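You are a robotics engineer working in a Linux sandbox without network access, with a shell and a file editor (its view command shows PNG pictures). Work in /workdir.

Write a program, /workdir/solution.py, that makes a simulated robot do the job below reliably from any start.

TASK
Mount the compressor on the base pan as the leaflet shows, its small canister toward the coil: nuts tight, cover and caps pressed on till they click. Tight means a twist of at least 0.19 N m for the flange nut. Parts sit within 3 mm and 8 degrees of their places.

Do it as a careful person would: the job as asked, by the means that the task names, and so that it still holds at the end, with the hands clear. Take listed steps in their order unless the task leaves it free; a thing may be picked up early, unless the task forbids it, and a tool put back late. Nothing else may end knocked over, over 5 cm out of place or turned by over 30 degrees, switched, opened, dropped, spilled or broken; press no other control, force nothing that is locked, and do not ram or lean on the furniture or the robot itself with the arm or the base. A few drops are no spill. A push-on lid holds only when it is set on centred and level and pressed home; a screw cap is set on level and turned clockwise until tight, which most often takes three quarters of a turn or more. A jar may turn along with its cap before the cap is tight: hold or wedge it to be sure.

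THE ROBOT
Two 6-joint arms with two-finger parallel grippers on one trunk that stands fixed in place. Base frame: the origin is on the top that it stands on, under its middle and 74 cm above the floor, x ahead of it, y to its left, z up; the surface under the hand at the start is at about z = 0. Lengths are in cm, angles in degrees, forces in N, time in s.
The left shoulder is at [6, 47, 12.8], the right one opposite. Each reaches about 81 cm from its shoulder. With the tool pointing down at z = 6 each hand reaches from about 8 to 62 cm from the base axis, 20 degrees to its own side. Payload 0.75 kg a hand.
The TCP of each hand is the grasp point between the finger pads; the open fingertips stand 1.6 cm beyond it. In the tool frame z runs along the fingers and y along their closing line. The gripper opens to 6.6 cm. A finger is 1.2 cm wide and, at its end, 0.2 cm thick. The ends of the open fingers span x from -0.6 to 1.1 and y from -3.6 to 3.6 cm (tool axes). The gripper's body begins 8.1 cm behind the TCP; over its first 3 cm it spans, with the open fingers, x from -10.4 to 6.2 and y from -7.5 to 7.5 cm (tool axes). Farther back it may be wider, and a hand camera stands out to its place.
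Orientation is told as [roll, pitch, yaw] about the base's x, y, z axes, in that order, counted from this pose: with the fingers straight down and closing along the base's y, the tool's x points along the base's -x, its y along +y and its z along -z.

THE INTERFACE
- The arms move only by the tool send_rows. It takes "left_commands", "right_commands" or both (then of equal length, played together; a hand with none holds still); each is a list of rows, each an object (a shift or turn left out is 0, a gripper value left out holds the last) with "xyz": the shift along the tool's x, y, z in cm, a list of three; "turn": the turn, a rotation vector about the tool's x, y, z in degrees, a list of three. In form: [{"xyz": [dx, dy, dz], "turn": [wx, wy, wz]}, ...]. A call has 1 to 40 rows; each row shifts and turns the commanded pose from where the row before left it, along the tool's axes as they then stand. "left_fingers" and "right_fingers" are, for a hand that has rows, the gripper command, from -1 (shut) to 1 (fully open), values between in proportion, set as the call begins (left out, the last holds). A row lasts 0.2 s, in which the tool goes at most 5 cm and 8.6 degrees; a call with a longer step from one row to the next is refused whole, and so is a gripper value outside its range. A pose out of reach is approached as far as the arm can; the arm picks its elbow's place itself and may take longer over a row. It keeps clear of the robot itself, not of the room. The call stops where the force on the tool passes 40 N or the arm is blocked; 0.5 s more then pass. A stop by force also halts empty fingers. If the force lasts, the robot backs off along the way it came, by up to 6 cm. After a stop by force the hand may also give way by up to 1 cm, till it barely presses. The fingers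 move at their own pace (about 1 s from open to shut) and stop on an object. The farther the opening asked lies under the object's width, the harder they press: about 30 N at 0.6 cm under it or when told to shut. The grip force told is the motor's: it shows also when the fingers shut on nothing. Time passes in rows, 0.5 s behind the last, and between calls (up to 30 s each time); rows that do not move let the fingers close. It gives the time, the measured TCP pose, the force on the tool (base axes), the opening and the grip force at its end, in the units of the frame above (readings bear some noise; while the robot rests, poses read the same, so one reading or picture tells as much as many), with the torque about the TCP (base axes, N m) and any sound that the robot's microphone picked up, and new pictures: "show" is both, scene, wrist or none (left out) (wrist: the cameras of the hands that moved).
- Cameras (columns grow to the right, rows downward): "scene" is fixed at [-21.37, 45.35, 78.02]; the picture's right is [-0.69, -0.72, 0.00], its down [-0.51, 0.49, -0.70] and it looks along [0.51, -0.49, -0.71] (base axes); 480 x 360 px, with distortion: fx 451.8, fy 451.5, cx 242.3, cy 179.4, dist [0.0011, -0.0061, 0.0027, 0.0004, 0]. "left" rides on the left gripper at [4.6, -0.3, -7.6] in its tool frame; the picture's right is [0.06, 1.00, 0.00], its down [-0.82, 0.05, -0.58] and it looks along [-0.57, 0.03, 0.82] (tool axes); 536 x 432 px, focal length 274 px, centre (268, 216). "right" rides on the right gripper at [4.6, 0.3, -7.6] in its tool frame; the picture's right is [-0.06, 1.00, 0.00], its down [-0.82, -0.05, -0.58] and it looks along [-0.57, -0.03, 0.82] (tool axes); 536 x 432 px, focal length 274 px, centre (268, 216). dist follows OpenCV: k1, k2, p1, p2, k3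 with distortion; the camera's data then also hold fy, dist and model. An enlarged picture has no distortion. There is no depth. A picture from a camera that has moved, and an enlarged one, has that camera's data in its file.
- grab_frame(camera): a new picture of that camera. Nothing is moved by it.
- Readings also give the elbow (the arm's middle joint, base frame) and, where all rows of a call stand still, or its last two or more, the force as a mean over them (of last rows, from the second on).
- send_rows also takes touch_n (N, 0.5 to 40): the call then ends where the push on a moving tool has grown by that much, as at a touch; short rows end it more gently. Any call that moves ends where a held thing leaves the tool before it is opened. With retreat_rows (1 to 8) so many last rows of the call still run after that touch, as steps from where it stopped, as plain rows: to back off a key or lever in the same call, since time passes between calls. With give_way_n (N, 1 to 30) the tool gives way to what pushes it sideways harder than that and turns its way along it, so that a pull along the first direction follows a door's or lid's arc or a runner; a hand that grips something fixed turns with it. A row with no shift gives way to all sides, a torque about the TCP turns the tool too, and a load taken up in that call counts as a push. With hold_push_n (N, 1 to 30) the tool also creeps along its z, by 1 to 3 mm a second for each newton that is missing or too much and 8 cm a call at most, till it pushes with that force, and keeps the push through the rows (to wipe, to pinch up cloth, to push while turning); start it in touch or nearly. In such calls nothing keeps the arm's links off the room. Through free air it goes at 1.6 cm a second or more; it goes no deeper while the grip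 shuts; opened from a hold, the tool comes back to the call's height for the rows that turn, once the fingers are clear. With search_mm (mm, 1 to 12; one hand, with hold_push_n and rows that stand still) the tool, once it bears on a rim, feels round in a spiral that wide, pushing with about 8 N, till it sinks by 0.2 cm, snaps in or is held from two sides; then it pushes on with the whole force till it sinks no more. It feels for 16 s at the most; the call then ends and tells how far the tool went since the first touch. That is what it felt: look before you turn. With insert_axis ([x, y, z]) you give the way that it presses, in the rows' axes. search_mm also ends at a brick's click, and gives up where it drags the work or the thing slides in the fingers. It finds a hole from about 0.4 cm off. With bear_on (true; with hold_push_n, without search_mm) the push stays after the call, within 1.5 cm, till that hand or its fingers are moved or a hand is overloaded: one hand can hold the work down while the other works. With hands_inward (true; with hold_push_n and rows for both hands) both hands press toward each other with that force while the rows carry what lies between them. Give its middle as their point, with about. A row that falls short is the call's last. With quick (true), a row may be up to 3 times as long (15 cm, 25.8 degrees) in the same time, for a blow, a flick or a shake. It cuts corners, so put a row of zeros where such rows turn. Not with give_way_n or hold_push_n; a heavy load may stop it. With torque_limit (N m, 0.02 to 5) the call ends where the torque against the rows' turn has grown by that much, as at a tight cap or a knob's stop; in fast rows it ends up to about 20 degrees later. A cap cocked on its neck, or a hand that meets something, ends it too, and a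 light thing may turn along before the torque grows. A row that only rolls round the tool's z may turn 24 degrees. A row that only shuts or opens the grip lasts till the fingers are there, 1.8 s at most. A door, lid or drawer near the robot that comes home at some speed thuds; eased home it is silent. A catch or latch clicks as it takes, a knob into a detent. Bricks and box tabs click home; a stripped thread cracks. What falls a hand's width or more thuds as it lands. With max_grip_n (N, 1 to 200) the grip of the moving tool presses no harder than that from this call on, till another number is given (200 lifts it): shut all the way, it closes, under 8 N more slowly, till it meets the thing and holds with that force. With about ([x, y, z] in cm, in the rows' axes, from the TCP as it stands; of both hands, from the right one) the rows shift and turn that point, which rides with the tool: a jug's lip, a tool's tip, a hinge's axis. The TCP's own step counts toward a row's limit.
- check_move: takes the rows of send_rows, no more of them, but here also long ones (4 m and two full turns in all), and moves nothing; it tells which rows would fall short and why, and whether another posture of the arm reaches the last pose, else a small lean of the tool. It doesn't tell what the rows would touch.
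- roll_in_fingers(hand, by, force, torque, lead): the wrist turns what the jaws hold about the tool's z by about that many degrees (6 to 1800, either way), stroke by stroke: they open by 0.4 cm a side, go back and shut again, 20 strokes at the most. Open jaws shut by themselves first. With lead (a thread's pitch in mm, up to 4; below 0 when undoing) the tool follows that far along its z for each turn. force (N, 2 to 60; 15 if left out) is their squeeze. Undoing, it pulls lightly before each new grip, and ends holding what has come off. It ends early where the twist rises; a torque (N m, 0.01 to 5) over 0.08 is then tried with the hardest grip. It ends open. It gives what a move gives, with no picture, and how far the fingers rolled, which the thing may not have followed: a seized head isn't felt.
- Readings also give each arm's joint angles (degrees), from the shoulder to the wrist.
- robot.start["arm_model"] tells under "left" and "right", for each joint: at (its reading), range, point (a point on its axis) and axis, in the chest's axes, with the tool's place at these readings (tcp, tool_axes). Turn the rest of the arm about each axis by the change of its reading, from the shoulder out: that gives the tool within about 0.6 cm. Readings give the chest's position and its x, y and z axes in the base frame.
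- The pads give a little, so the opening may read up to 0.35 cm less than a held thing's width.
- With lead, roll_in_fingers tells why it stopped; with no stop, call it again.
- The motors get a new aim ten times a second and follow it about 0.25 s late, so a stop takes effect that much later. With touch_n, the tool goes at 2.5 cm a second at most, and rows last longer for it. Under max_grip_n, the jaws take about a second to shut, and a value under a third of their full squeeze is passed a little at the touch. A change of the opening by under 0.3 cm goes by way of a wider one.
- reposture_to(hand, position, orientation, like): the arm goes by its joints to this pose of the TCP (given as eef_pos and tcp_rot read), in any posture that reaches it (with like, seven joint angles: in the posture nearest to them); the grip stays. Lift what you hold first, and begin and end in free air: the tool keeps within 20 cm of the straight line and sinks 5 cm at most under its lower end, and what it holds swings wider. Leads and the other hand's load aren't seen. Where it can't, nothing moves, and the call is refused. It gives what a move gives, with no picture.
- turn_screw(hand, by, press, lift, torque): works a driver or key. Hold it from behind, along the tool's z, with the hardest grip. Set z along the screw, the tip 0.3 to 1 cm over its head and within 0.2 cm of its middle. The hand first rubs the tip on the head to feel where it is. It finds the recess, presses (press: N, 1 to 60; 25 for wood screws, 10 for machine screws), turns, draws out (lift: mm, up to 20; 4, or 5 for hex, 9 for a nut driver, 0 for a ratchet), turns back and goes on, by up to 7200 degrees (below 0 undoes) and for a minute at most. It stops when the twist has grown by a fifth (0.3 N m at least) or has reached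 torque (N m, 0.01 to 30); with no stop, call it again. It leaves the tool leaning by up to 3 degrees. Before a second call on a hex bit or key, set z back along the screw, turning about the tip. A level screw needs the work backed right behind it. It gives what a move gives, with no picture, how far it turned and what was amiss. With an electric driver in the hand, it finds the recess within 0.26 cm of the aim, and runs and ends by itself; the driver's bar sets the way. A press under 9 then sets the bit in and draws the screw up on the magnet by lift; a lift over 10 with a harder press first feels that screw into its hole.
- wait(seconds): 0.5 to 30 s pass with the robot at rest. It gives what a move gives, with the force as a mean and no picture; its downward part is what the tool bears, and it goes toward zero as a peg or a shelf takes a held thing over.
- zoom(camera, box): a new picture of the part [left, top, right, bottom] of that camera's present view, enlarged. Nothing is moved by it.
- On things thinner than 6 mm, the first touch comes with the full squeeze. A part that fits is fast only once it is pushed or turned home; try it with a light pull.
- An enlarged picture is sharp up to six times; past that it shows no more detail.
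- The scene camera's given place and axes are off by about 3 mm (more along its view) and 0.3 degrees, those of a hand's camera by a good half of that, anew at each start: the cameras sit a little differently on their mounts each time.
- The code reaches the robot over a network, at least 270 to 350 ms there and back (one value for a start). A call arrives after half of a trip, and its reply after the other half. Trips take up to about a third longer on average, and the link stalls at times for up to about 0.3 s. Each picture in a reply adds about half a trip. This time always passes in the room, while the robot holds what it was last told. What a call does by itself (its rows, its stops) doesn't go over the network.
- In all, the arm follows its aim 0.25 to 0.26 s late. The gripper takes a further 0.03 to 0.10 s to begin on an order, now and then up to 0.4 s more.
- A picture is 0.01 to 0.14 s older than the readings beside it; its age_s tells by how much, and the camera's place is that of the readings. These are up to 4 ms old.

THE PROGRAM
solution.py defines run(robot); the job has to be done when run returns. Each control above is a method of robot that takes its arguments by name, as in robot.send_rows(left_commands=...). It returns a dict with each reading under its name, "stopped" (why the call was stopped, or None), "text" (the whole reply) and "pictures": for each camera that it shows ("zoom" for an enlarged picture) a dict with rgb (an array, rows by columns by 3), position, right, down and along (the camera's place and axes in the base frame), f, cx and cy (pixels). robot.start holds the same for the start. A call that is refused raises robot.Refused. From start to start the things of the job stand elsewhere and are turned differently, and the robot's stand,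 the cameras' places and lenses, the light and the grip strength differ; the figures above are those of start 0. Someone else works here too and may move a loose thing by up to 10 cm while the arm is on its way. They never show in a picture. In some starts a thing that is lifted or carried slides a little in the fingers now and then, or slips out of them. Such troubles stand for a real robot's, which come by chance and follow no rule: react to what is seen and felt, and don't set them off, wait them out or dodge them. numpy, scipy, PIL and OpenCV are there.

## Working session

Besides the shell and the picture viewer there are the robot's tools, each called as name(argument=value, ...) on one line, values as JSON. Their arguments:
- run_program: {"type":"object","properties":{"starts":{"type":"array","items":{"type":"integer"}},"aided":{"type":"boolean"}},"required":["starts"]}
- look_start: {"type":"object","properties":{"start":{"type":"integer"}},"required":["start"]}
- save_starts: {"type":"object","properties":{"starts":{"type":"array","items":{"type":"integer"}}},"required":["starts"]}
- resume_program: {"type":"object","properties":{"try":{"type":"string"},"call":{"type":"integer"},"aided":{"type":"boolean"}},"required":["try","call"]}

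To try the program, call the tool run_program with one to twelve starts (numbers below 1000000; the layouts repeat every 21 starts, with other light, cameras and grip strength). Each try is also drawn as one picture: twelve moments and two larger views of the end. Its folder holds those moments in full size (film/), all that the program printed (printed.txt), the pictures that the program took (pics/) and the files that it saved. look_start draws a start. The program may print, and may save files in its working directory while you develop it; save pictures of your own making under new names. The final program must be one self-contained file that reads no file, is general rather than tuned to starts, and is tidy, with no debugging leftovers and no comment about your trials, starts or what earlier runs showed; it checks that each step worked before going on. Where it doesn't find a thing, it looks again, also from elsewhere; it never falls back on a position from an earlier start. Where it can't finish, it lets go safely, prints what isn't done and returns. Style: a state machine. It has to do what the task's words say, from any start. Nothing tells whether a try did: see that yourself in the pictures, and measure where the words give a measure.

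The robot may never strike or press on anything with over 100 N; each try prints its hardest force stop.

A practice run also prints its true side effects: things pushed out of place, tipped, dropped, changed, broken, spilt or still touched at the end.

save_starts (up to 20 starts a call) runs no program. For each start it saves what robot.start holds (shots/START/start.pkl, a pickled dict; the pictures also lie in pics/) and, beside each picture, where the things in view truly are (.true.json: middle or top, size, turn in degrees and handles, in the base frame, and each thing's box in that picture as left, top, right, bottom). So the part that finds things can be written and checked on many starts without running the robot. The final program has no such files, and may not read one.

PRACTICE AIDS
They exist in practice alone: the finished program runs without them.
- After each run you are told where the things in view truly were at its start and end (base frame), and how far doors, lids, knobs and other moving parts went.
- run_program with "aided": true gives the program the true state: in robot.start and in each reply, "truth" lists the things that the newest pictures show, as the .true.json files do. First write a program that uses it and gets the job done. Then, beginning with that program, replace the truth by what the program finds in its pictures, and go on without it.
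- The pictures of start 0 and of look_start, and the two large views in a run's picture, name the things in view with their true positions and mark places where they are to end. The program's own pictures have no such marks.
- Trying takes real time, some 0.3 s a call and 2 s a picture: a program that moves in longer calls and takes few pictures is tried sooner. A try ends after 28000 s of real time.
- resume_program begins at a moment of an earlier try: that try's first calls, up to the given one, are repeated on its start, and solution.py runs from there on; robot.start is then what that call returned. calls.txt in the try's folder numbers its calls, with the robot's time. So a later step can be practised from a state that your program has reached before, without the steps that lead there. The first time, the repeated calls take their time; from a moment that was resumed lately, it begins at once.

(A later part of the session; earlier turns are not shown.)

```bash
cd /workdir && cat src/g_plan.py src/c_models.py
```

```text
# ---------------------------------------------------------------- planning

LEANS = (-30, -20, -10, 0, 10, 20, 29, 36)
STROKES = (30, 40, 50, 60, 90, 120)
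MARGINS = (1.5, 0.6, 0.1, -0.15)
HAND_PIECES = (box(-1.9, 1.9, -7.5, 7.5, -9.4, -8.1), box(-3.4, 2.8, -7.5, 7.5, -12, -9.4), cylinder(4.5, -22, -12),
               box(4.2, 6.4, -1.5, 1.5, -12, -6.7), box(-10.7, -3.4, -2.6, 2.6, -13.2, -9.3))
HAND_SKIN = np.concatenate([skin(piece, 1.5) for piece in HAND_PIECES])
FINGER_SKIN = np.concatenate(list(map(skin, finger_corners(0.02), (0.55, 0.55, 1.2, 1.2))))


def grip_of(kind, yaw, lean):
    """A part's pose in the frame of a tool that is turned about it and leans about the closing line."""
    tool = turn(z=yaw) @ turn(y=180 + lean) @ frame(-PINCH)
    return inverse(shift(z=kind.hold - apply(tool, finger_corners(0)[0])[:, 2].min()) @ tool)


def opening_for(kind):
    return min(WIDEST, kind.width + 1.4)


def grip_yaws(kind, fine):
    """The turns with which the fingers may go round a part, each with its cost."""
    if kind is COMPRESSOR:
        return [(half + yaw, 0) for half in (0, 180) for yaw in range(-30, 31, 5 if fine else 15)]
    if kind is NUT and fine:
        return [(yaw, abs(wrap(yaw, 60)) / 12) for yaw in range(0, 360, 5) if yaw % 60 != 30]
    return [(yaw, 0) for yaw in np.arange(0, 360, min(180, kind.period) or (5 if fine else 20))]


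def seat_yaws(seat):
    """The turns with which a part may go onto a seat."""
    return np.arange(0, 360, seat.kind.period if seat.kind.period > 90 else 5 if seat.kind is NUT else 15)


def outlook(arm, x, y, yaw, lean):
    """The joint angles for a high pose on an arm's own side, from which its camera looks along a yaw."""
    side = np.sign(arm.shoulder[1])
    return arm.posture(upright((x, y * side, 30), yaw * side) @ turn(y=180), lean)


def home_of(arm):
    return outlook(arm, 28, 46, 0, 0)


@dataclass
class Plan:
    """Which arm takes a part, by which grip, and to which seat."""
    cost: float = np.inf
    part: Part = None
    arm: Arm = None
    grip: np.ndarray = None
    seat: Seat = None
    stroke: float = 0.0


def cheapest(plans):
    return min(plans, key=lambda plan: plan.cost, default=Plan())


class Room:
    """The free room among some solids, for a hand that is open to a width and may hold a part."""

    def __init__(self, solids, width, held=None, failures=()):
        self.solids, self.failures = solids, failures
        self.middles, self.radii = np.array([s.middle for s in solids]), np.array([s.radius for s in solids])
        self.points = np.r_[HAND_SKIN, FINGER_SKIN + np.sign(FINGER_SKIN) * (0, width / 2, 0)]
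        for solid in held.kind.shape.solids if held else ():
            self.points = np.r_[self.points, apply(held.grip, skin(solid.corners, 0.5))]
        self.needs = np.r_[0.05 + 0.04 * np.linalg.norm(self.points - PINCH, axis=1), np.full(16, 4.0)]

    def gaps(self, arm, joints):
        """The arm's distances from the table and from each solid near it, less what it needs for its errors."""
        frames = arm.true_frames(joints, arm.load)
        shoulder, elbow, wrist = (pose[:3, 3] for pose in frames[1:4])
        links = np.r_[np.linspace((shoulder + 2 * elbow) / 3, elbow, 4), np.linspace(elbow, wrist, 12)]
        points = np.r_[apply(frames[-1], self.points), links]
        near = cdist(self.middles, points) < self.radii[:, None] + 4
        gaps = [(solid.distance(points[some]) - self.needs[some]).min()
                for solid, some in zip(self.solids, near) if some.any()]
        return np.array(gaps + [(points[:, 2] - self.needs).min() + 0.2])

    def cost(self, arm, tools):
        """How awkward the worst of some tool poses is, by the joints' limits, what stands near and what has failed."""
        postures = np.array([arm.joints_for(tool) for tool in tools])
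        spare = np.minimum((postures - JOINT_RANGE[0]) / (1, 1, 2.5, 1, 1, 1), JOINT_RANGE[1] - postures).min(axis=0)
        if spare.min() < 0 or np.ptp(postures, axis=0).max() > 150:
            return np.inf
        worst, failed = 0, [failure.joints for failure in self.failures if failure.arm is arm]
        for joints in postures:
            gaps = self.gaps(arm, joints)
            if gaps.min() < 0:
                return np.inf
            doubt = sum(np.exp(-np.sum((joints - other) ** 2) / 600) for other in failed)
            worst = max(worst, 2 * np.exp(-gaps / 0.35).sum() + doubt ** 2)
        return worst + np.sum((1, 1, 3, 1, 1, 1) * np.maximum(0, 1 - spare / 10) ** 2)

    def is_free(self, arm, path, margin):
        """Whether a path keeps a margin, or else at its ends at least the room that it has there."""
        places = np.array([joint_frames(joints)[-1][:3, 3] for joints in path]) * (0.5, 0.5, 0.1)
        ends = [self.gaps(arm, path[end]).min() - 0.25 + np.linalg.norm(places - places[end], axis=1)
                for end in (0, -1)]
        return all(self.gaps(arm, joints).min() > min(margin, *need) for joints, *need in zip(path, *ends))

    def route(self, arm, goal, lowest):
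        """Joint angles that lead up, across at the lowest free level and down to a goal."""
        def ladder(joints, level):
            tool = arm.true_frames(joints, arm.load)[-1]
            rise = max(0, level - tool[2, 3])
            lifts = np.linspace(0, rise, 1 + int(np.ceil(rise / 1.5)))[1:]
            return [joints] + [arm.posture(shift(z=lift) @ tool) for lift in lifts]

        def across(start, end):
            return list(np.linspace(start, end, 2 + int(np.abs((end - start) / (1.3, 1.3, 2, 4, 4, 7)).max())))

        for margin, detour, level in itertools.product(MARGINS, (False, True), np.arange(lowest, 33, 2.5)):
            up, down = ladder(arm.joints, level), ladder(goal, level)[::-1]
            stops = [up[-1], *[home_of(arm)] * detour, down[0]]
            path = up + [joints for leg in zip(stops, stops[1:]) for joints in across(*leg)] + down
            if self.is_free(arm, path, margin):
                return path[1:]
        return None


class Planner:
    """Chooses how to move one part."""

    def __init__(self, scene, arms, part, failures):
        self.scene, self.arms, self.part, self.kind = scene, arms, part, part.kind
        self.room = Room(scene.solids(part), opening_for(part.kind), failures=failures[1:])
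        self.known = {}

    def placing(self, arm, grip, seat):
        """The cost of the best turn with which a gripped part can go onto a seat, and that turn."""
        poses, tool = [shift(z=z) @ self.scene.where(seat) for z in (0.15, seat.mouth + 1.5)], inverse(grip)
        return min((self.room.cost(arm, [pose @ turn(z=yaw) @ tool for pose in poses]), yaw) for yaw in seat_yaws(seat))

    def turning(self, seat, snug):
        """The best plan to turn a nut on its stud, with the grip in mid stroke; a snug nut is held by two flats."""
        poses = [frame(self.scene.where(seat)[:3, 3] + z * UP, self.part.pose) for z in (0.05, seat.mouth + 1.5)]
        flat = yaw_of(self.part.pose) - yaw_of(self.scene.where(seat))
        some, plans = slice(0, None, 12 if snug else 1), []
        for arm, lean in itertools.product(self.arms, LEANS):
            grips = [grip_of(NUT, yaw, lean) for yaw in range(0, 360, 5)]
            costs = [self.room.cost(arm, [pose @ inverse(grip) for pose in poses]) for grip in grips]
            for stroke in (20,) if snug else STROKES:
                worst = ndimage.maximum_filter1d(costs, stroke // 5 + 1, mode="wrap")[some]
                cost = worst.min() + 240 / stroke + (lean - 10) ** 2 / (200 if snug else 800)
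                grip = grips[some][worst.argmin()] @ upright((0, 0, 0.08 if snug else 0.2 - 0.003 * lean), -flat)
                plans.append(Plan(cost, self.part, arm, grip, seat, stroke))
        return cheapest(plans)

    def direct(self, pose, seat, fine=False):
        """The best plan to bring the part from a pose to a seat in one grip."""
        plans = []
        for arm, lean, (yaw, cost) in itertools.product(self.arms, LEANS, grip_yaws(self.kind, fine)):
            key = arm, seat, lean, yaw if self.kind.period == 360 else 0
            if self.known.get(key) == np.inf or apart(arm.shoulder, pose[:3, 3]) > 72:
                continue
            grip = grip_of(self.kind, yaw, lean)
            tool = pose @ inverse(grip)
            cost += self.room.cost(arm, [tool, shift(z=3) @ tool]) + (lean - 5) ** 2 / 800
            if cost < np.inf:
                    self.known[key] = self.placing(arm, grip_of(self.kind, key[3], lean), seat)[0]
                cost += self.known[key] + np.abs(arm.joints_for(tool) - arm.joints).sum() / 1500
                plans.append(Plan(cost, self.part, arm, grip, seat))
        return cheapest(plans)

    def relay(self, rest, seat, fine=False, bound=np.inf):
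        """The best plan to bring the part to a rest, with the cost of going on to a seat, if that is under a bound."""
        onward = self.direct(rest.pose, seat).cost + 1.5
        plan = self.direct(self.part.pose, rest, fine) if onward < bound else Plan()
        return replace(plan, cost=plan.cost + onward)

    def rests(self, arms):
        """Seats on some bare spots of the mat that these arms reach."""
        spots, kind = self.scene.bare, self.kind
        reaches = np.array([np.linalg.norm((spots - arm.shoulder)[:, :2], axis=1) for arm in arms])
        room = np.min([solid.distance(spots + z * UP) for solid in self.room.solids for z in (0.2, 3)], axis=0)
        room -= np.linalg.norm(kind.shape.points[:, :2], axis=1).max()
        costs = np.where(room > 0.7, np.abs(reaches - 40).max(axis=0).clip(5) / 4 + 4 * np.exp(-room / 1.5), np.inf)
        found = []
        while len(found) < 3 and costs.min(initial=np.inf) < np.inf:
            found.append(spots[costs.argmin()])
            costs[np.linalg.norm(spots - found[-1], axis=1) < 5] = np.inf
        yaws = range(0, int(kind.period) if kind.period > 90 else 1, 30)
        return [Seat(kind, None, upright(spot, yaw)) for spot in found for yaw in yaws]

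    def parking(self, arm):
        """The best plan to set a held part down on the mat."""
        grip, rests = self.part.grip, self.rests([arm])
        return cheapest([Plan(self.placing(arm, grip, rest)[0], self.part, arm, grip, rest) for rest in rests])

    def righting(self):
        """The best plan to set a fallen part down so far tilted back that it settles on its next side."""
        plans = []
        for rest in (rest for arm in self.arms for rest in self.rests([arm])):
            tilted = replace(rest, pose=rest.pose @ self.kind.tilted(-70))
            plans += [self.direct(self.part.pose, tilted), self.relay(rest, tilted)]
        return cheapest(plans)

    def plan(self, seat, fine=False):
        """The best plan for a seat; it leads to a rest on the mat if that makes the way much easier."""
        if self.kind.fallen:
            return self.righting()
        best = self.direct(self.part.pose, seat, fine)
        for arms in (self.arms, self.arms[:1], self.arms[1:]):
            for rest in self.rests(arms) if best.cost > (3 if arms is self.arms else 9) else ():
                best = cheapest([best, self.relay(rest, seat, fine, best.cost)])
        return best if fine or best.cost < 9 else self.plan(seat, True)

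    def viewpoint(self, arm, seat, tool):
        """A pose beside a tool pose from which the camera sees the seat past the held part."""
        landmark, host = seat.landmark, self.scene.the(seat.host).pose
        screens = [solid.at(self.part.grip) for solid in self.kind.shape.solids]
        screens += [Solid(corners) for corners in finger_corners(arm.width)]
        weights = np.exp(-np.linalg.norm(landmark.points - apply(seat.pose, seat.mouth * UP), axis=1) / 2)
        room, options = Room(self.room.solids, arm.width, self.part, self.room.failures), []
        for way in np.r_[[ORIGIN], circle(1.5, count=8), circle(2.5, count=8), circle(3.5, count=8)]:
            pose = frame(way) @ tool
            points = apply(inverse(pose) @ host, landmark.points)
            rays = apply(inverse(arm.mount), points)
            seen = (np.abs(rays[:, :2] / rays[:, 2:]) < (0.9, 0.72)).all(axis=1)
            seen &= ~np.any([screen.hides(points, arm.mount[:3, 3], 0.35) for screen in screens], axis=0)
            back = [frame(way * share) @ tool for share in (0.25, 0.5, 0.75, 1)]
            cost = self.room.cost(arm, [pose]) + 0.3 * room.cost(arm, back)
            options.append((cost + 0.3 * np.linalg.norm(way) - 6 * np.average(seen, weights=weights), pose))
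        return min(options, key=lambda option: option[0])[1]


# ---------------------------------------------------------------- the things of the job

FEET = [apply(turn(z=angle), (5.8, 0, 0)) for angle in (60, 180, 300)]
STUDS = [foot + (-2, 0, 0) for foot in FEET]
PAN_FEET, PAN_FLOOR, STUD_TOP, FOOT_THICKNESS, PIPE_TOP = 0.24, 0.3, 3.2, 0.26, 12.8
SHELL_PIPE, CANISTER_PIPE, THREAD = 1.93, 4.66, 0.7
FINGERTIP = 1.65
PINCH = np.array([0.25, 0.0, FINGERTIP - 0.45])


def pan_shape():
    shape = Shape(0.25).loop(rectangle(-10, 10, -12, 12, 0)).loop(rectangle(-10, 10, -12, 12, 1.4))
    shape.loop(rectangle(-9.71, 9.71, -11.71, 11.71, 1.4)).solid(box(-10, 10, -12, 12, 0, PAN_FLOOR))
    for wall in ((-10, -9.71, -12, 12), (9.71, 10, -12, 12), (-10, 10, -12, -11.71), (-10, 10, 11.71, 12)):
        shape.solid(box(*wall, 0, 1.4))
    shape.loop(rectangle(7, 9.5, -9.7, 9.7, 7.55)).line((7, -9.7, 0.57), (7, 9.7, 0.57))
    shape.solid(box(7, 9.5, -9.7, 9.7, 0.57, 7.55)).solid(box(7.9, 8.6, -11.2, 11.2, 1, 7))
    for x, y, _ in STUDS:
        shape.barrel(0.395, PAN_FLOOR, 3.0, x, y)
    return shape


def studs_shape(studs, least_share=0.25):
    shape = Shape(0.05, least_share)
    for x, y, _ in studs:
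        shape.ring(0.305, STUD_TOP, x, y).ring(0.395, 3.0, x, y).barrel(0.395, PAN_FLOOR, 3.0, x, y)
    return shape


def pipes_shape(least_share=0.25):
    """The top of the compressor's shell, with both pipes."""
    shape = Shape(0.1, least_share).barrel(2.77, 7.7, 8.87).ring(2.77, 8.87)
    shape.spacing = 0.05
    for x, radius in ((SHELL_PIPE, 0.39), (CANISTER_PIPE, 0.485)):
        shape.ring(radius - 0.15, PIPE_TOP, x).barrel(radius, 9.4, PIPE_TOP - 0.15, x)
    shape.spacing = 0.1
    return shape


def crown_shape():
    """The compressor's top with its terminal block."""
    shape = pipes_shape().loop(rectangle(-1.71, 0.5, -2.05, 2.05, 9.77)).solid(box(-1.71, 0.5, -2.05, 2.05, 8.9, 9.77))
    shape.ring(0.97, 10.09, -0.6, 0.9).ring(0.69, 10.0, -0.6, -1.15)
    return shape.solid(cylinder(0.4, 10.3, 10.9, -0.6, -1.15, 6))


def compressor_shape():
    shape = crown_shape().ring(2.83, FOOT_THICKNESS).barrel(2.71, 0.5, 7.4).barrel(1.36, 4, 8.3, CANISTER_PIPE)
    for x, y, _ in FEET:
        leg = turn(z=bearing((x, y)))
        shape.ring(0.5, FOOT_THICKNESS, x, y).ring(1.28, FOOT_THICKNESS, x, y)
        shape.solid(cylinder(1.28, 0, FOOT_THICKNESS, x, y))
        shape.solid(apply(leg, box(0, 4.95, -0.85, 0.85, 0, FOOT_THICKNESS + 0.05)))
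        for side in (-0.9, 0.9):
            shape.line(*apply(leg, [(2.9, side, FOOT_THICKNESS), (4.7, side, FOOT_THICKNESS)]))
    return shape


def rack_shape():
    shape = Shape(0.2).loop(rectangle(-1.8, 1.8, -7.5, 7.5, 0.8)).solid(box(-1.8, 1.8, -7.5, 7.5, 0, 0.8))
    for y in (-5, 0, 5):
        shape.ring(0.35, 1.45, 0, y).solid(cylinder(0.35, 0.8, 1.45, 0, y))
    for y in (-7.5, 7.5) * 3:  # the short ends weigh as much as the long sides
        shape.line((-1.8, y, 0.8), (1.8, y, 0.8))
    return shape


def leaflet_shape():
    sheet = np.array([(0, -21, 0.1), (0, 21, 0.1), (14.7, 21, 26.5), (14.7, -21, 26.5)])
    return Shape(0.5).loop(sheet).solid(np.r_[sheet, rectangle(0, 19.3, -21, 21, 0)])


def driver_shape():
    """The nut driver in its stand."""
    shape = Shape(0.2).ring(3.05, 0, side=1).ring(2.97, 0.55).solid(cylinder(2.97, 0, 0.55))
    shape.ring(1.35, 5.8).barrel(1.35, 0.55, 5.8).barrel(0.87, 5.8, 10.3)
    return shape.ring(1.18, 17.9).barrel(1.5, 11, 17).solid(cylinder(1.18, 10.3, 17.9))


def drum_shape(radius, foot, shoulder):
    """A cylinder's outline."""
    return Shape(0.05).ring(radius, foot, side=1).barrel(radius, foot, shoulder).ring(radius, shoulder, side=-1)


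def can_shape(radius, height):
    """A cylinder's edges, as seen from any side."""
    return Shape(0.05).ring(radius, 0).barrel(radius, 0, height).ring(radius, height)


def nut_shape():
    edge, top = circle(0.762, 0.92, count=6), circle(0.693, 1.0, count=6)
    shape = Shape(0.05).ring(0.892, 0.11).ring(0.851, 0.15).loop(edge).loop(top).ring(0.47, 1.0)
    return shape.solid(np.r_[edge * (1, 1, 0), edge, top]).solid(cylinder(0.872, 0, 0.13))


def cover_shape():
    bottom, top = rectangle(-1.48, 1.48, -2.42, 2.42, 0), rectangle(-1.48, 1.48, -2.42, 2.42, 2.34)
    shape = Shape(0.1).loop(bottom).loop(top).solid(np.r_[bottom, top])
    for start, end in zip(bottom, top):
        shape.line(start, end, 7)
    return shape


def fingers_shape(width):
    shape = Shape(0.05)
    for side in (-1, 1):
        def place(x, y, z):
            return x, side * (width / 2 + 0.02 + y), z

        shape.line(place(-0.226, 0, FINGERTIP), place(0.729, 0, FINGERTIP))
        shape.line(place(-0.226, 0, FINGERTIP), place(-1.274, 0.269, -1.5))
        shape.line(place(0.729, 0.33, FINGERTIP), place(1.285, 1.4, -1))
    return shape


def finger_corners(width):
    """The corners of the convex pieces of both fingers, in the tool's frame."""
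    tip, knuckle = rectangle(-0.25, 0.76, 0, 0.36, FINGERTIP), rectangle(-1.85, 1.8, 0.3, 2.3, -3)
    root, slide = rectangle(-2.9, 2.7, 0.55, 2.7, -4.7), rectangle(-2.9, 2.7, 0.55, 2.7, -7)
    return [piece * (1, side, 1) + (0, side * width / 2, 0)
            for piece in (np.r_[tip, knuckle], np.r_[knuckle, root, slide]) for side in (-1, 1)]


@dataclass(eq=False)
class Kind:
    """A kind of thing. Its frame has its origin under its middle, and the fingers' tips hold it so high over that."""
    name: str
    shape: Shape
    colour: str
    width: float
    height: float
    hold: float = 0.0
    period: float = 0.0
    load: float = 0.0
    least_quality: float = 0.5
    fallen: bool = False

    def tilted(self, angle):
        """The pose in which it touches a floor when it is tilted about its y axis."""
        pose = turn(y=angle) @ shift(z=-self.height / 2)
        return shift(z=-min(apply(pose, solid.corners)[:, 2].min() for solid in self.shape.solids)) @ pose

    def ways_up(self, shape, *angles):
        """A kind for each tilt with which this thing can come to rest, from a shape that shows all its sides."""
        kinds = []
        for angle in angles:
            turned = TurnedShape(shape, self.tilted(angle))
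            height = turned.points[:, 2].max()
            kinds.append(replace(self, shape=turned, height=height, hold=max(0.25, height / 2 - 0.6),
                                 period=360 if angle % 180 else self.period, fallen=angle > 0))
        return kinds


GROMMET = Kind("grommet", drum_shape(1.187, 0.1, 1.52).ring(1.12, 1.6, side=1).ring(0.51, 1.6), "dark", 2.37, 1.6, 0.5)
NUT = Kind("flange nut", nut_shape(), "brass", 1.4, 1.0, 0.5, 60, least_quality=0.4)
PROTECTOR = Kind("overload protector", drum_shape(0.742, 0.1, 1.3), "pale", 1.47, 1.4, 0.58)
BLUE_CAP = Kind("blue cap", drum_shape(0.81, 0, 1.39).ring(0.71, 1.49, side=1), "blue", 1.62, 1.5, 0.5)
RED_CAP = Kind("red cap", drum_shape(0.71, 0, 1.39).ring(0.61, 1.49, side=1), "red", 1.42, 1.5, 0.5)
COVER = Kind("terminal cover", cover_shape(), "grey", 4.85, 2.4, 1.0, 180)
COMPRESSOR = Kind("compressor", compressor_shape(), "dim", 5.6, PIPE_TOP, 6.3, 360, load=4.0, least_quality=0.43)
PAN = Kind("base pan", pan_shape(), "grey", 24, 7.8, period=360)
RACK = Kind("nut rack", rack_shape(), "pale", 15, 1.45, least_quality=0.45)
DRIVER = Kind("nut driver", driver_shape(), "yellow", 3, 17.9, least_quality=0.45)
LEAFLET = Kind("leaflet", leaflet_shape(), "pale", 42, 26.5)
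WAYS_UP = {GROMMET: GROMMET.ways_up(can_shape(1.17, 1.65).ring(0.51, 0).ring(0.51, 1.65), 0, 90),
           NUT: replace(NUT, width=1.78).ways_up(nut_shape().ring(0.892, 0).ring(0.47, 0), 0, 100, 180),
           PROTECTOR: PROTECTOR.ways_up(can_shape(0.735, 1.37).ring(0.745, 0.4), 0, 90, 180),
           BLUE_CAP: BLUE_CAP.ways_up(can_shape(0.81, 1.43).ring(0.605, 0), 0, 90, 180),
           RED_CAP: RED_CAP.ways_up(can_shape(0.71, 1.43).ring(0.505, 0), 0, 90, 180),
           COVER: COVER.ways_up(cover_shape().loop(rectangle(-1.2, 1.2, -2.14, 2.14, 0)), 0, 90, 180)}


@dataclass(eq=False)
class Seat:
    """Where a part belongs, in its host's frame. It first meets the host at the mouth's height above that."""
    kind: Kind
    host: Kind
    pose: np.ndarray
    mouth: float = 0.0
    landmark: Shape = None
    threaded: bool = False
    clicks: bool = False


SEATS = [*(Seat(GROMMET, PAN, frame(stud + 0.45 * UP), 2.75, studs_shape([stud])) for stud in STUDS),
         Seat(COMPRESSOR, PAN, shift(-2, 0, 2.05), 1.15, studs_shape(STUDS, 0.2)),
         *(Seat(NUT, PAN, frame(stud + 2.31 * UP), 1.15, studs_shape([stud]), threaded=True) for stud in STUDS),
         Seat(PROTECTOR, COMPRESSOR, shift(-0.6, 0.9, 9.7), 0.42, crown_shape()),
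         Seat(COVER, COMPRESSOR, shift(-0.6, 0, 9.25), 1.5, crown_shape(), clicks=True),
         Seat(BLUE_CAP, COMPRESSOR, shift(CANISTER_PIPE, 0, 11.7), 1.1, pipes_shape(0.135), clicks=True),
         Seat(RED_CAP, COMPRESSOR, shift(SHELL_PIPE, 0, 11.7), 1.1, pipes_shape(0.135), clicks=True)]
```

```bash
cd /workdir && cat src/b_fit.py tools/ck.py tools/z_dev.py tools/build.py exp/max30.py
```

```text
# ---------------------------------------------------------------- fitting shapes to pictures

class Shape:
    """The edges by which a thing shows in a picture, the least share of them that will do, and its solids."""

    def __init__(self, spacing=0.1, least_share=0.25):
        self.spacing, self.least_share = spacing, least_share
        self.points = self.tangents = self.facings = np.zeros((0, 3))
        self.barrels, self.solids = [], []

    def add(self, points, tangents, facings=0.0):
        self.points, self.tangents = np.r_[self.points, points], np.r_[self.tangents, tangents]
        self.facings = np.r_[self.facings, facings * np.ones_like(points)]
        return self

    def ring(self, radius, z, x=0.0, y=0.0, side=0):
        """A level circle; with a side of 1 or -1 only its near or its far half shows."""
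        outward = circle(1.0, count=max(16, int(2 * np.pi * radius / self.spacing)))
        return self.add(radius * outward + (x, y, z), np.cross(UP, outward), side * outward)

    def line(self, start, end, count=0):
        start, way = np.array(start, float), np.subtract(end, start)
        length = np.linalg.norm(way)
        count = count or max(3, int(length / self.spacing))
        return self.add(start + np.outer((np.arange(count) + 1) / (count + 1), way), np.tile(way / length, (count, 1)))

    def loop(self, corners):
        for start, end in zip(corners, np.roll(corners, 1, axis=0)):
            self.line(start, end)
        return self

    def barrel(self, radius, z0, z1, x=0.0, y=0.0):
        """An upright cylinder that shows by its two sides."""
        self.barrels.append((radius, z0, z1, x, y))
        return self.solid(cylinder(radius, z0, z1, x, y))

    def solid(self, corners):
        self.solids.append(Solid(corners))
        return self

    def edges(self, eye):
        """The points and tangents of the edges that are seen from a place."""
        facing = (self.facings * (eye - self.points)).sum(axis=1) >= 0
        points, tangents = [self.points[facing]], [self.tangents[facing]]
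        for radius, z0, z1, x, y in self.barrels:
            heights = np.linspace(z0, z1, max(3, int((z1 - z0) / self.spacing / 2)) + 2)[1:-1]
            distance = apart(eye, (x, y))
            for side in (-1, 1) if distance > radius + 0.12 * abs(eye[2] - z1) else ():
                angle = np.arctan2(eye[1] - y, eye[0] - x) + side * np.arccos(radius / distance)
                points.append([x + radius * np.cos(angle), y + radius * np.sin(angle), 0] + np.outer(heights, UP))
                tangents.append(np.tile(UP, (len(heights), 1)))
        points, tangents = np.concatenate(points), np.concatenate(tangents)
        seen = np.ones(len(points), bool)
        for solid in self.solids:
            seen &= ~solid.hides(points, eye)
        return points[seen], tangents[seen]


class TurnedShape:
    """A shape at a pose in another frame."""

    def __init__(self, shape, pose):
        self.shape, self.pose, self.spacing, self.least_share = shape, pose, shape.spacing, shape.least_share
        self.points, self.solids = apply(pose, shape.points), [solid.at(pose) for solid in shape.solids]

    def edges(self, eye):
        points, tangents = self.shape.edges(apply(inverse(self.pose), eye))
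        return apply(self.pose, points), tangents @ self.pose[:3, :3].T


@dataclass
class Stance:
    """How an arm stood when its camera took a picture."""
    arm: "Arm"
    joints: np.ndarray
    load: float

    @property
    def camera(self):
        return self.arm.true_frames(self.joints, self.load)[-1] @ self.arm.mount


class View(Stance):
    """A picture of a hand's camera, with what is known to stand in front of things in it."""

    def __init__(self, picture, arm):
        super().__init__(arm, arm.joints, arm.load)
        self.stance = Stance(arm, self.joints, self.load)
        self.rgb = np.asarray(picture["rgb"], np.float32)
        self.smooth = cv2.GaussianBlur(self.rgb, (0, 0), 0.8)
        self.f, self.centre = picture["f"], np.array([picture["cx"], picture["cy"]]) - 0.5
        self.clear = np.zeros(self.rgb.shape[:2], np.uint8)
        self.clear[2:-2, 2:-2] = 1
        self.blockers = []

    def project(self, points):
        return self.centre + self.f * points[..., :2] / np.maximum(points[..., 2:], 0.3)

    def on_level(self, pixels, z):
        """Where the rays of some pixels come down to a height."""
        flat, camera = (np.asarray(pixels, float) - self.centre) / self.f, self.camera
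        rays = np.concatenate([flat, np.ones_like(flat[..., :1])], axis=-1) @ camera[:3, :3].T
        return camera[:3, 3] + rays * (z - camera[2, 3]) / np.minimum(rays[..., 2:], -1e-3)

    def hide(self, corners):
        """Masks a convex body, given by its corners in the camera's frame."""
        ahead, behind = corners[corners[:, 2] > 0.5], corners[corners[:, 2] <= 0.5][:, None]
        if len(ahead):
            cut = ahead + (behind - ahead) * (0.5 - ahead[:, 2:]) / (behind - ahead)[..., 2:]
            pixels = self.project(np.r_[ahead, cut.reshape(-1, 3)])
            cv2.fillConvexPoly(self.clear, cv2.convexHull(pixels.round().astype(np.int32)), 0)

    @staticmethod
    def at(image, pixels):
        index = np.rint(pixels).astype(int)
        return image[index[..., 1].clip(0, image.shape[0] - 1), index[..., 0].clip(0, image.shape[1] - 1)]

    def trace(self, shape, pose):
        """A shape's edges at a pose in the camera's frame: points, pixels and normals."""
        points, tangents = shape.edges(inverse(pose)[:3, 3])
        points, tangents = apply(pose, points), tangents @ pose[:3, :3].T
        seen = points[:, 2] > 1
        for solid in self.blockers:
            seen &= ~solid.hides(points, np.zeros(3), 0.06)
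        pixels = self.project(points[seen])
        along = self.project(points[seen] + 0.01 * tangents[seen]) - pixels
        return points[seen], pixels, along[:, ::-1] * (1, -1) / (np.linalg.norm(along, axis=1, keepdims=True) + 1e-12)

    def edge_maps(self, cell):
        """How much each pixel looks like an edge, for each of twelve directions."""
        blur = max(0.8, cell / 2)
        image = cv2.GaussianBlur(self.rgb, (0, 0), blur)
        gx, gy = (cv2.Sobel(image, cv2.CV_32F, *axis) * (blur + 0.5) / 8 for axis in ((1, 0), (0, 1)))
        xx, xy, yy = ((a * b).sum(axis=2) for a, b in ((gx, gx), (gx, gy), (gy, gy)))
        maps = []
        for angle in np.arange(12) * np.pi / 12:
            c, s = np.float32(np.cos(angle)), np.float32(np.sin(angle))
            share = (c * c * xx + 2 * c * s * xy + s * s * yy) / (xx + yy + 1e-3)
            maps.append(np.where(self.clear, share ** 4 * (xx + yy) / (xx + yy + 60), np.float32(0.25)))
        return np.array(maps)

    def variants(self, shape, pose, steps, cell):
        """Those of some nudges of a pose that differ in more than their place in the picture."""
        marks = shape.points[::1 + len(shape.points) // 20]
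        ray, poses, looks = apply(pose, marks).mean(axis=0), [], np.full((1, len(marks), 2), np.inf)
        for step in steps:
            variant = nudge(pose, step)
            middle = apply(variant, marks).mean(axis=0)
            variant = frame(ray * (middle @ ray) / (ray @ ray) - middle) @ variant
            look = self.project(apply(variant, marks))
            if np.square(looks - look).mean(axis=(1, 2)).min() > cell ** 2:
                poses, looks = poses + [variant], np.r_[looks, [look]]
        return poses

    def search(self, shape, guesses, covariance, keep):
        """Slides variants of each guess across the picture; gives the best matches, each with its guess."""
        steps = np.random.default_rng(0).multivariate_normal(np.zeros(6), 1.5 * covariance, 20 + 400 // len(guesses))
        steps[0] = 0
        scatter = self.project(np.array([apply(nudge(guesses[0], step), shape.points.mean(axis=0)) for step in steps]))
        span = np.clip(2.5 * scatter.std(axis=0).max(), 3, 150)
        cell = max(1.0, span / 18)
        ticks = np.arange(-np.ceil(span / cell), np.ceil(span / cell) + 1) * cell
        offsets = np.stack(np.meshgrid(ticks, ticks), axis=-1).reshape(-1, 2)
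        maps, found = self.edge_maps(cell), []
        for guess in guesses:
            for pose in self.variants(shape, guess, steps, cell):
                points, pixels, normals = self.trace(shape, pose)
                if len(points) < 8:
                    continue
                some = slice(None, None, 1 + len(points) // 150)
                layer = np.rint(np.arctan2(normals[some, 1], normals[some, 0]) * 12 / np.pi).astype(int) % 12
                index = np.rint(pixels[some] + offsets[:, None]).astype(int)
                scores = maps[layer, index[..., 1].clip(0, maps.shape[1] - 1), index[..., 0].clip(0, maps.shape[2] - 1)]
                scores = scores.mean(axis=1) - 0.03 * (offsets ** 2).sum(axis=1) / span ** 2
                slide = shift(*offsets[scores.argmax()] * points[:, 2].mean() / self.f)
                found.append((scores.max(), slide @ pose, guess))
        return [match[1:] for match in sorted(found, key=lambda match: -match[0])[:keep]]

    def nearest_edges(self, pixels, normals, reach):
        """How far along its normal each pixel lies from an edge, and how clear that edge is."""
        steps = np.arange(-reach - 2, reach + 3)
        along = normals[:, ::-1] * (1, -1)
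        profile = 0
        for side in (-1.5, 0, 1.5):
            grid = (pixels + side * along)[:, None] + steps[:, None] * normals[:, None]
            profile = profile + cv2.remap(self.smooth, grid.astype(np.float32), None, cv2.INTER_LINEAR,
                                          borderMode=cv2.BORDER_REPLICATE) / 3
        slope = np.linalg.norm(profile[:, 2:] - profile[:, :-2], axis=2) / 2
        before, here, after = slope[:, :-2], slope[:, 1:-1], slope[:, 2:]
        merit = (here >= before) * (here > after) * np.sqrt(here) * np.exp(-(steps[2:-2] / reach) ** 2)
        best = np.arange(len(pixels)), merit.argmax(axis=1)
        bend = np.minimum(before[best] - 2 * here[best] + after[best], -1e-6)
        offsets = steps[2:-2][best[1]] + np.clip((before[best] - after[best]) / (2 * bend), -0.5, 0.5)
        return offsets, (merit[best] > 0) * here[best] ** 2 / (here[best] ** 2 + 9)

    def refine(self, shape, pose, guess, covariance):
        """Draws a pose onto the picture's edges, while its covariance holds it to the guess."""
        firmness = np.linalg.inv(covariance)
        scale = self.f / max(apply(pose, shape.points.mean(axis=0))[2], 3)
        noise = max(0.5, 0.009 * scale)
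        for width in (10, 7, 5, 4, 3, 3, 3):
            points, pixels, normals = self.trace(shape, pose)
            shown = self.at(self.clear, pixels) > 0
            if shown.sum() < 8:
                return Fit(self.stance, pose, guess)
            points, pixels, normals = points[shown], pixels[shown], normals[shown]
            offsets, clarity = self.nearest_edges(pixels, normals, int(np.ceil(width * noise)))
            pull = np.c_[normals, -(normals * points[:, :2]).sum(axis=1) / points[:, 2]] * self.f / points[:, 2:]
            slopes = np.c_[pull, np.radians(np.cross(points - pose[:3, 3], pull))]
            worth = min(1.0, 30 / len(points), shape.spacing * scale / 3) / noise ** 2
            strain, step = firmness @ gap(pose, guess), np.zeros(6)
            for _ in range(5):
                weights = worth * clarity / (1 + ((offsets - slopes @ step) / (0.35 * width * noise)) ** 2) ** 2
                normal, right = slopes.T @ (weights[:, None] * slopes), slopes.T @ (weights * offsets)
                step = np.linalg.solve(normal + firmness, right + strain)
            pose = nudge(pose, step)
        quality = np.mean(clarity * (np.abs(offsets - slopes @ step) < 2 * noise))
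        shown = len(points) / max(len(points), len(shape.edges(inverse(pose)[:3, 3])[0])) / shape.least_share
        return Fit(self.stance, pose, guess, quality, shown, len(points) * shape.spacing, normal, right - normal @ step)

    def fit(self, shape, guesses, covariance, keep=4):
        """The best fit of a shape near any of some poses in the camera's frame."""
        fits = [self.refine(shape, *match, covariance) for match in self.search(shape, guesses, covariance, keep)]
        best = max(fits, key=Fit.merit, default=Fit(self.stance, guesses[0], guesses[0]))
        beside = [self.refine(shape, frame(step) @ best.pose, best.guess, covariance) for step in circle(0.07, count=5)]
        return best.or_better(max(beside, key=Fit.merit), 0.04)


@dataclass
class Fit:
    """A shape's pose in a camera's frame, with the normal equations that the edges give for it."""
    stance: Stance
    pose: np.ndarray
    guess: np.ndarray
    quality: float = 0.0
    shown: float = 0.0  # how much is in sight, counted in the least that will do
    length: float = 0.0
    normal: np.ndarray = None
    right: np.ndarray = None

    def merit(self):
        return self.quality * np.sqrt(self.shown)

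    def shows(self, kind):
        return self.quality > kind.least_quality and self.shown > 1

    def or_better(self, other, lead):
        return other if other.quality > self.quality + lead else self


exec(open('/workdir/tools/dev.py').read())
import json
def load_ck(path,robot=None):
    names={n:v for n,v in globals().items() if isinstance(v,(Kind,type))}; names.update({f"seat{i}":s for i,s in enumerate(SEATS)}); names['robot']=robot; names.update({f'{k.name}{i}': f for k, fs in WAYS_UP.items() for i, f in enumerate(fs)})
    class U(pickle.Unpickler):
        def persistent_load(s,n): return names[n]
    return U(open(glob.glob(path)[0],'rb')).load()[0]
def load_pic(path):
    path=glob.glob(path)[0]; d=json.load(open(path[:-4]+'.json')); d['rgb']=np.array(Image.open(path).convert('RGB')); return d
def view_of(path,arm,width=None):
    p=load_pic(path); arm.joints=joints_at(frame(-arm.shoulder)@camera_of(p)@inverse(arm.told_mount)); v=View(p,arm)
    for c in finger_corners(width or arm.width): v.hide(apply(inverse(arm.mount),swollen(c,.05)))
    return v
def pic_map(run):
    """call number -> picture path (grab_frame / zoom calls)"""
    calls=[int(l.split()[0]) for l in open(f'/workdir/runs/{run}/calls.txt') if l.split()[-1] in ('grab_frame','zoom')]
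    pics=sorted(glob.glob(f'/workdir/runs/{run}/pics/*.png'),key=lambda p:int(p.split('/')[-1].split('_')[0]))
    return dict(zip(calls[::-1],pics[::-1]))

def tilt_of(pose): return np.degrees(np.arccos(np.clip(pose[2, 2], -1, 1)))


# ================================================================ development wrapper
import pickle, os, time as _time, base64, zlib, builtins, traceback, io
np.set_printoptions(suppress=True, precision=2, linewidth=200)
class DevRobot:
    def __init__(s, robot):
        s.r, s.start, s.Refused, s.n, s.t, s.truth = robot, robot.start, robot.Refused, 0, 0, []
    def __getattr__(s, name):
        def call(**k):
            s.n += 1
            r = getattr(s.r, name)(**k)
            s.t = r.get("time_s", s.t)
            if r.get("truth") and r.get("pictures"): s.truth = r["truth"]
            if name == "send_rows":
                h = "left" if "left_commands" in k else "right"
                extra = [l for l in r["text"].split("\n") if not l.startswith(("left", "right", "time_s", "chest"))]
                CALLS.write(f"{s.n} t{s.t} {h[0]} rows{len(k[h+'_commands'])} {np.sum([c['xyz']+c['turn'] for c in k[h+'_commands']],0)} { {a:b for a,b in k.items() if 'commands' not in a} } pos{r[h+'_eef_pos']} F{r[h+'_force']} T{r[h+'_torque']} w{r[h+'_gripper_width']} g{r[h+'_grip_force']} {r['stopped']} {extra}\n"); CALLS.flush()
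                if r["stopped"] or any(w in r["text"].lower() for w in ("sound", "short", "reach", "heard", "click", "thud")): log("   !!", extra)
            return r
        return call
def log(*a):
    LOG.write(f"[{DEV.n} {DEV.t:.0f}s] " + " ".join(str(x) for x in a) + "\n"); LOG.flush()
def print(*a):
    log("PRINT", *a)
    if a[0] != "off": builtins.print(DEV.n, *a)
_fit = View.fit
def _dev_fit(self, shape, guesses, covariance, keep=4):
    fit = _fit(self, shape, guesses, covariance, keep)
    world = self.camera @ fit.pose
    kind = next((k for k in _named().values() if isinstance(k, Kind) and k.shape is shape), None)
    name = (kind.name + (f" T{tilt_of(shape.pose):.0f}" if isinstance(shape, TurnedShape) else "")) if kind else "landmark"
    extra = ""
    if kind and DEV.truth:
        mid = apply(world, (0, 0, kind.height / 2)); c = [t for t in DEV.truth if kind.name.split()[-1] in t["name"]]
        if c:
            t = min(c, key=lambda t: apart(t["centre"], mid)); extra = f"truth{t['centre']} yaw{t['yaw']} tilt{t['tilt']} err{mid - t['centre']}"
    log(f"   fit {name} q{fit.quality:.2f} shown{fit.shown:.2f} at{world[:3,3]} yaw{yaw_of(world):.1f} tilt{tilt_of(world):.1f} moved{twice(self.camera) @ gap(fit.guess, fit.pose)}", extra)
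    im = np.ascontiguousarray(self.rgb.clip(0, 255).astype(np.uint8)); im[self.clear == 0] = im[self.clear == 0] // 2 + np.array([0, 0, 60], np.uint8)
    for u in self.trace(shape, fit.pose)[1]:
        x, y = np.floor(u).astype(int)
        if 0 <= x < im.shape[1] and 0 <= y < im.shape[0]: im[y:y+2, x:x+2] = (255, 0, 255)
    cv2.putText(im, f"{DEV.n} {name} q{fit.quality:.2f} s{fit.shown:.2f}", (3, 18), 0, .6, (255, 255, 0), 1, cv2.LINE_AA)
    cv2.imwrite(f"fit_{DEV.n:04d}.jpg", im[..., ::-1], [cv2.IMWRITE_JPEG_QUALITY, 88])
    return fit
View.fit = _dev_fit
_lower = Arm.lower
def _dev_lower(self, point, place, *a, **k):
    n = DEV.n; r = _lower(self, point, place, *a, **k); log("   lower", DEV.n - n, "miss", place - apply(self.tool, point), "lead", self.lead); return r
Arm.lower = _dev_lower
_glide = Arm.glide
def _dev_glide(self, *a, **k):
    before = self.tool; r = _glide(self, *a, **k); CALLS.write(f"      glide {a[-1]} went {gap(before, self.tool)} lead {self.lead}\n"); return r
Arm.glide = _dev_glide
def _named():
    d = {n: v for n, v in globals().items() if isinstance(v, (Kind, type)) and (not isinstance(v, type) or v.__module__ == Job.__module__)}
    d.update({f"seat{i}": s for i, s in enumerate(SEATS)}); d["robot"] = DEV
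    d.update({f"{k.name}{i}": f for k, fs in WAYS_UP.items() for i, f in enumerate(fs)}); return d
def tilt_of(pose): return np.degrees(np.arccos(np.clip(pose[2, 2], -1, 1)))
class _P(pickle.Pickler):
    def persistent_id(s, o): return s.names.get(id(o))
class _U(pickle.Unpickler):
    def persistent_load(s, n): return _named()[n]
_step = Job.step
def _dev_step(self, state):
    name = state.__name__; kind = self.goal.kind.name if self.goal else ""
    plan = self.plan
    log("STATE", name, kind, self.arm.hand, f"w{self.arm.width}", f"cost{plan.cost:.1f} stroke{plan.stroke} lean{np.degrees(np.arcsin(plan.grip[0,2])):.0f} to {'seat%d' % SEATS.index(plan.seat) if plan.seat.host else plan.seat.pose[:3,3]}" if name in ("approach", "grasp", "run_down", "tighten") and plan.part else "", f"cpu{_time.process_time() - T0:.0f}")
    with open(f"ck_{DEV.n:04d}_{name}.pkl", "wb") as f:
        p = _P(f); p.names = {id(v): n for n, v in _named().items()}; p.dump((self, name, DEV.n))
    if STOP(self, name) or name == "recover" and sum(map(len, self.failures.values())) > MAXSET: return None
    return _step(self, state)
Job.step = _dev_step
def STOP(job, name): return False
RESUME, MAXSET = None, 4
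_swing = Job.swing
def _dev_swing(self, end, *a, **k):
    arm = self.arm; r = _swing(self, end, *a, **k)
    CALLS.write(f"      swing {end} at {yaw_of(inverse(self.target) @ arm.tool @ self.plan.grip):.1f} e {apply(arm.tool,self.plan.grip[:3,3])-self.part.pose[:3,3]}\n"); return r
Job.swing = _dev_swing
_push = Arm.push
def _dev_push(self, point, force):
    r = _push(self, point, force); log("   push", force, "at", apply(self.tool, point), "F", self.reply[self.hand + "_force"], "lead", self.lead); return r
Arm.push = _dev_push
_spin = Arm.spin
def _dev_spin(self, *a, **k):
    import sys; fr = sys._getframe(1).f_locals; w = self.width; r = _spin(self, *a, **k); job = fr["self"]
    log(f"   TWIST {self.twist - fr['friction']:.2f} friction{fr['friction']:.2f} fired{self.resisted} flat{fr['flat']:.0f} w{w}>{self.width} g{self.reply[self.hand + '_grip_force']} e{apply(self.tool, job.plan.grip[:3, 3]) - job.hub} trim{job.trim:.2f}"); return r
Arm.spin = _dev_spin
def run(robot):
    global DEV, LOG, CALLS, T0
    DEV, LOG, CALLS, T0 = DevRobot(robot), open("log.txt", "w"), open("moves.txt", "w"), _time.process_time()
    try:
        if RESUME:
            job, name, DEV.n = _U(io.BytesIO(zlib.decompress(base64.b64decode(RESUME)))).load()
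            keep, Arm.read_mount = Arm.read_mount, lambda s: None
            fresh = Job(DEV); Arm.read_mount = keep
            for old, new in [(job, fresh), (job.scene, fresh.scene), *zip(job.arms, fresh.arms)]:
                for k, v in vars(new).items(): vars(old).setdefault(k, v)
            state = getattr(job, name)
            while state: state = job.step(state)
        else:
            Job(DEV).run()
    except Exception:
        log(traceback.format_exc()); raise
"""build.py [final] [checkpoint.pkl] [extra.py ...]"""
import sys,glob,base64,zlib
src=''.join(open(f).read().rstrip()+'\n\n\n' for f in sorted(glob.glob('/workdir/src/[a-y]_*.py'))).rstrip()+'\n'
if 'final' not in sys.argv:
    src+=open('/workdir/tools/z_dev.py').read()
    for a in sys.argv[1:]:
        src+=f"\nRESUME = {base64.b64encode(zlib.compress(open(a,'rb').read()))!r}\n" if a.endswith('.pkl') else '\n'+open(a).read()
compile(src,'solution.py','exec'); open('/workdir/solution.py','w').write(src); print(len(src),'chars',src.count('\n'),'lines')
MAXSET = 30
```

```bash
cd /workdir && W=210 tools/lgu 064_start100 635 700 | cut -c1-210 | head -70; echo; grep -n "left the\|PRINT" runs/064_start108/log.txt | head
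```

```text
[637] fit flange nut q0.76 s2.39 at[44.93 -8.62 -0.14] yaw18.5 tilt0.3 
[637] STATE carry flange nut right w1.22
[640] fit flange nut q0.74 s2.39 at[45.05 -8.51 2.53] yaw18.9 tilt1.0 
[643] STATE align flange nut right w1.22
[645] fit landmark q0.92 s2.81 at[29.66 0.46 0.22] yaw4.3 tilt0.0 
[647] fit flange nut q0.81 s2.39 at[20.03 -1.82 5.1 ] yaw-61.1 tilt0.4 
[647] STATE insert flange nut right w1.22
[652] lower 4 miss [-0.07 0.07 -0.01] lead [-0.05 0.6 0.58 -0.1 0.02 0.44]
[655] lower 3 miss [0.04 0.05 -0.04] lead [-0.3 0.59 0.5 -0.11 -0.15 0.12]
[655] STATE release flange nut right w1.22
[656] push [0. 0. 0.] at [21.85 -0.38 3.2 ] F [-0.7, -6.3, -1.2] lead [0.02 0.03 -0.09 0.02 -0.45 -0.01]
[658] STATE check flange nut right w2.82
[660] fit flange nut q0.55 s4.00 at[21.85 -0.37 3.02] yaw-60.8 tilt0.2 
[660] STATE straddle flange nut right w2.82
[667] fit compressor q0.59 s3.70 at[27.7 0.18 2.35] yaw4.5 tilt0.1 
[671] fit flange nut q0.48 s4.00 at[21.98 -0.46 2.99] yaw-69.5 tilt0.3 
[676] lower 4 miss [0.05 -0. 0.12] lead [-0.21 0.82 0.07 0.12 -0.01 0.01]
[676] STATE run_down flange nut left w2.78 cost5.4 stroke90 lean20 to seat5
[679] fit flange nut q0.52 s4.00 at[22.09 -0.72 2.93] yaw-62.0 tilt0.2 
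[686] PRINT flange nut, run_down: the fingers missed the nut
[686] STATE recover flange nut left w0.01
[689] STATE choose flange nut left w2.41
[689] STATE straddle flange nut left w2.41
[697] fit compressor q0.69 s3.88 at[28.24 1.05 2.36] yaw0.9 tilt0.1 

240:[719 1594s] PRINT flange nut, approach: no hand has the reach and the room for it
243:[722 1608s] PRINT flange nut, choose: no hand has the reach and the room for it
279:[838 1878s]    !! ['stopped in row 1 (right hand): the held thing left the tool; the commanded pose is now the measured one']
281:[838 1878s] PRINT flange nut, insert: the nut has come down beside the middle of its stud
308:[1065 2544s] PRINT Not done: flange nut
309:[1065 2544s] PRINT Not done: overload protector
310:[1065 2544s] PRINT Not done: terminal cover
311:[1065 2544s] PRINT Not done: blue cap
312:[1065 2544s] PRINT Not done: red cap
```

```bash
cd /workdir && cat tmp/rel.py; ls runs/064_start108 | grep ck_ | tail -22 | tr '\n' ' '; cat tools/ed.py
```

```text
import re,glob,sys,numpy as np
np.set_printoptions(suppress=True,precision=2)
vec=lambda s: np.array([float(x) for x in s.split()])
ST=[np.array([5.8*np.cos(a)-2,5.8*np.sin(a)]) for a in np.radians([60,180,300])]
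out=[]
for r in sorted(sum([glob.glob(f'runs/{p}_*') for p in sys.argv[1:]],[])):
    L=open(r+'/log.txt').read().split('\n')
    for i,l in enumerate(L):
        if 'fit landmark' in l: pan=vec(re.search(r'at\[(.*?)\]',l)[1]); a=np.radians(float(re.search(r'yaw(\S+)',l)[1]))
        if 'STATE release flange' in l:
            miss=vec(re.search(r'miss \[(.*?)\]',L[i-1])[1]); at=vec(re.search(r'at \[(.*?)\]',L[i+1])[1])
            f=next(x for x in L[i:] if 'fit flange' in x); q=float(re.search(r' q(\S+)',f)[1]); n=vec(re.search(r'at\[(.*?)\]',f)[1])
            R=np.array([[np.cos(a),-np.sin(a)],[np.sin(a),np.cos(a)]]); t=min([np.r_[pan[:2]+R@s,pan[2]+2.31] for s in ST],key=lambda t:np.linalg.norm(t-at))
            out.append((q,np.hypot(*(at-t)[:2]),miss[2],(at-t)[2],(n-t)[2],f"{r[5:]} {f.split()[0][1:]} q{q} miss{miss} after{at-t} seen{n-t}"))
out.sort()
for o in out[:16]: print(o[-1])
print(len(out)); 
for o in sorted(out,key=lambda o:-o[1])[:8]: print(o[-1])
print(np.percentile([o[:5] for o in out],[0,5,25,50,75,95,100],axis=0))
ck_0862_search.pkl ck_0883_choose.pkl ck_0883_search.pkl ck_0903_choose.pkl ck_0903_search.pkl ck_0923_choose.pkl ck_0923_search.pkl ck_0943_choose.pkl ck_0943_search.pkl ck_0963_choose.pkl ck_0963_search.pkl ck_0983_choose.pkl ck_0983_search.pkl ck_1003_choose.pkl ck_1003_search.pkl ck_1023_choose.pkl ck_1023_search.pkl ck_1044_choose.pkl ck_1044_search.pkl ck_1065_choose.pkl ck_1065_finish.pkl ck_1065_search.pkl def sub(f,a,b,n=1):
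    import glob
    f=glob.glob(f'/workdir/src/{f}_*.py')[0] if len(f)==1 else f
    s=open(f).read(); assert a in s,(f,a); open(f,'w').write(s.replace(a,b) if n==0 else s.replace(a,b,n))
def cut(f,a,b,new):
    """replace from the start of a up to (not including) b"""
    import glob
    f=glob.glob(f'/workdir/src/{f}_*.py')[0] if len(f)==1 else f
    s=open(f).read(); i=s.index(a); j=s.index(b,i+1) if b else len(s); open(f,'w').write(s[:i]+new+s[j:])
```

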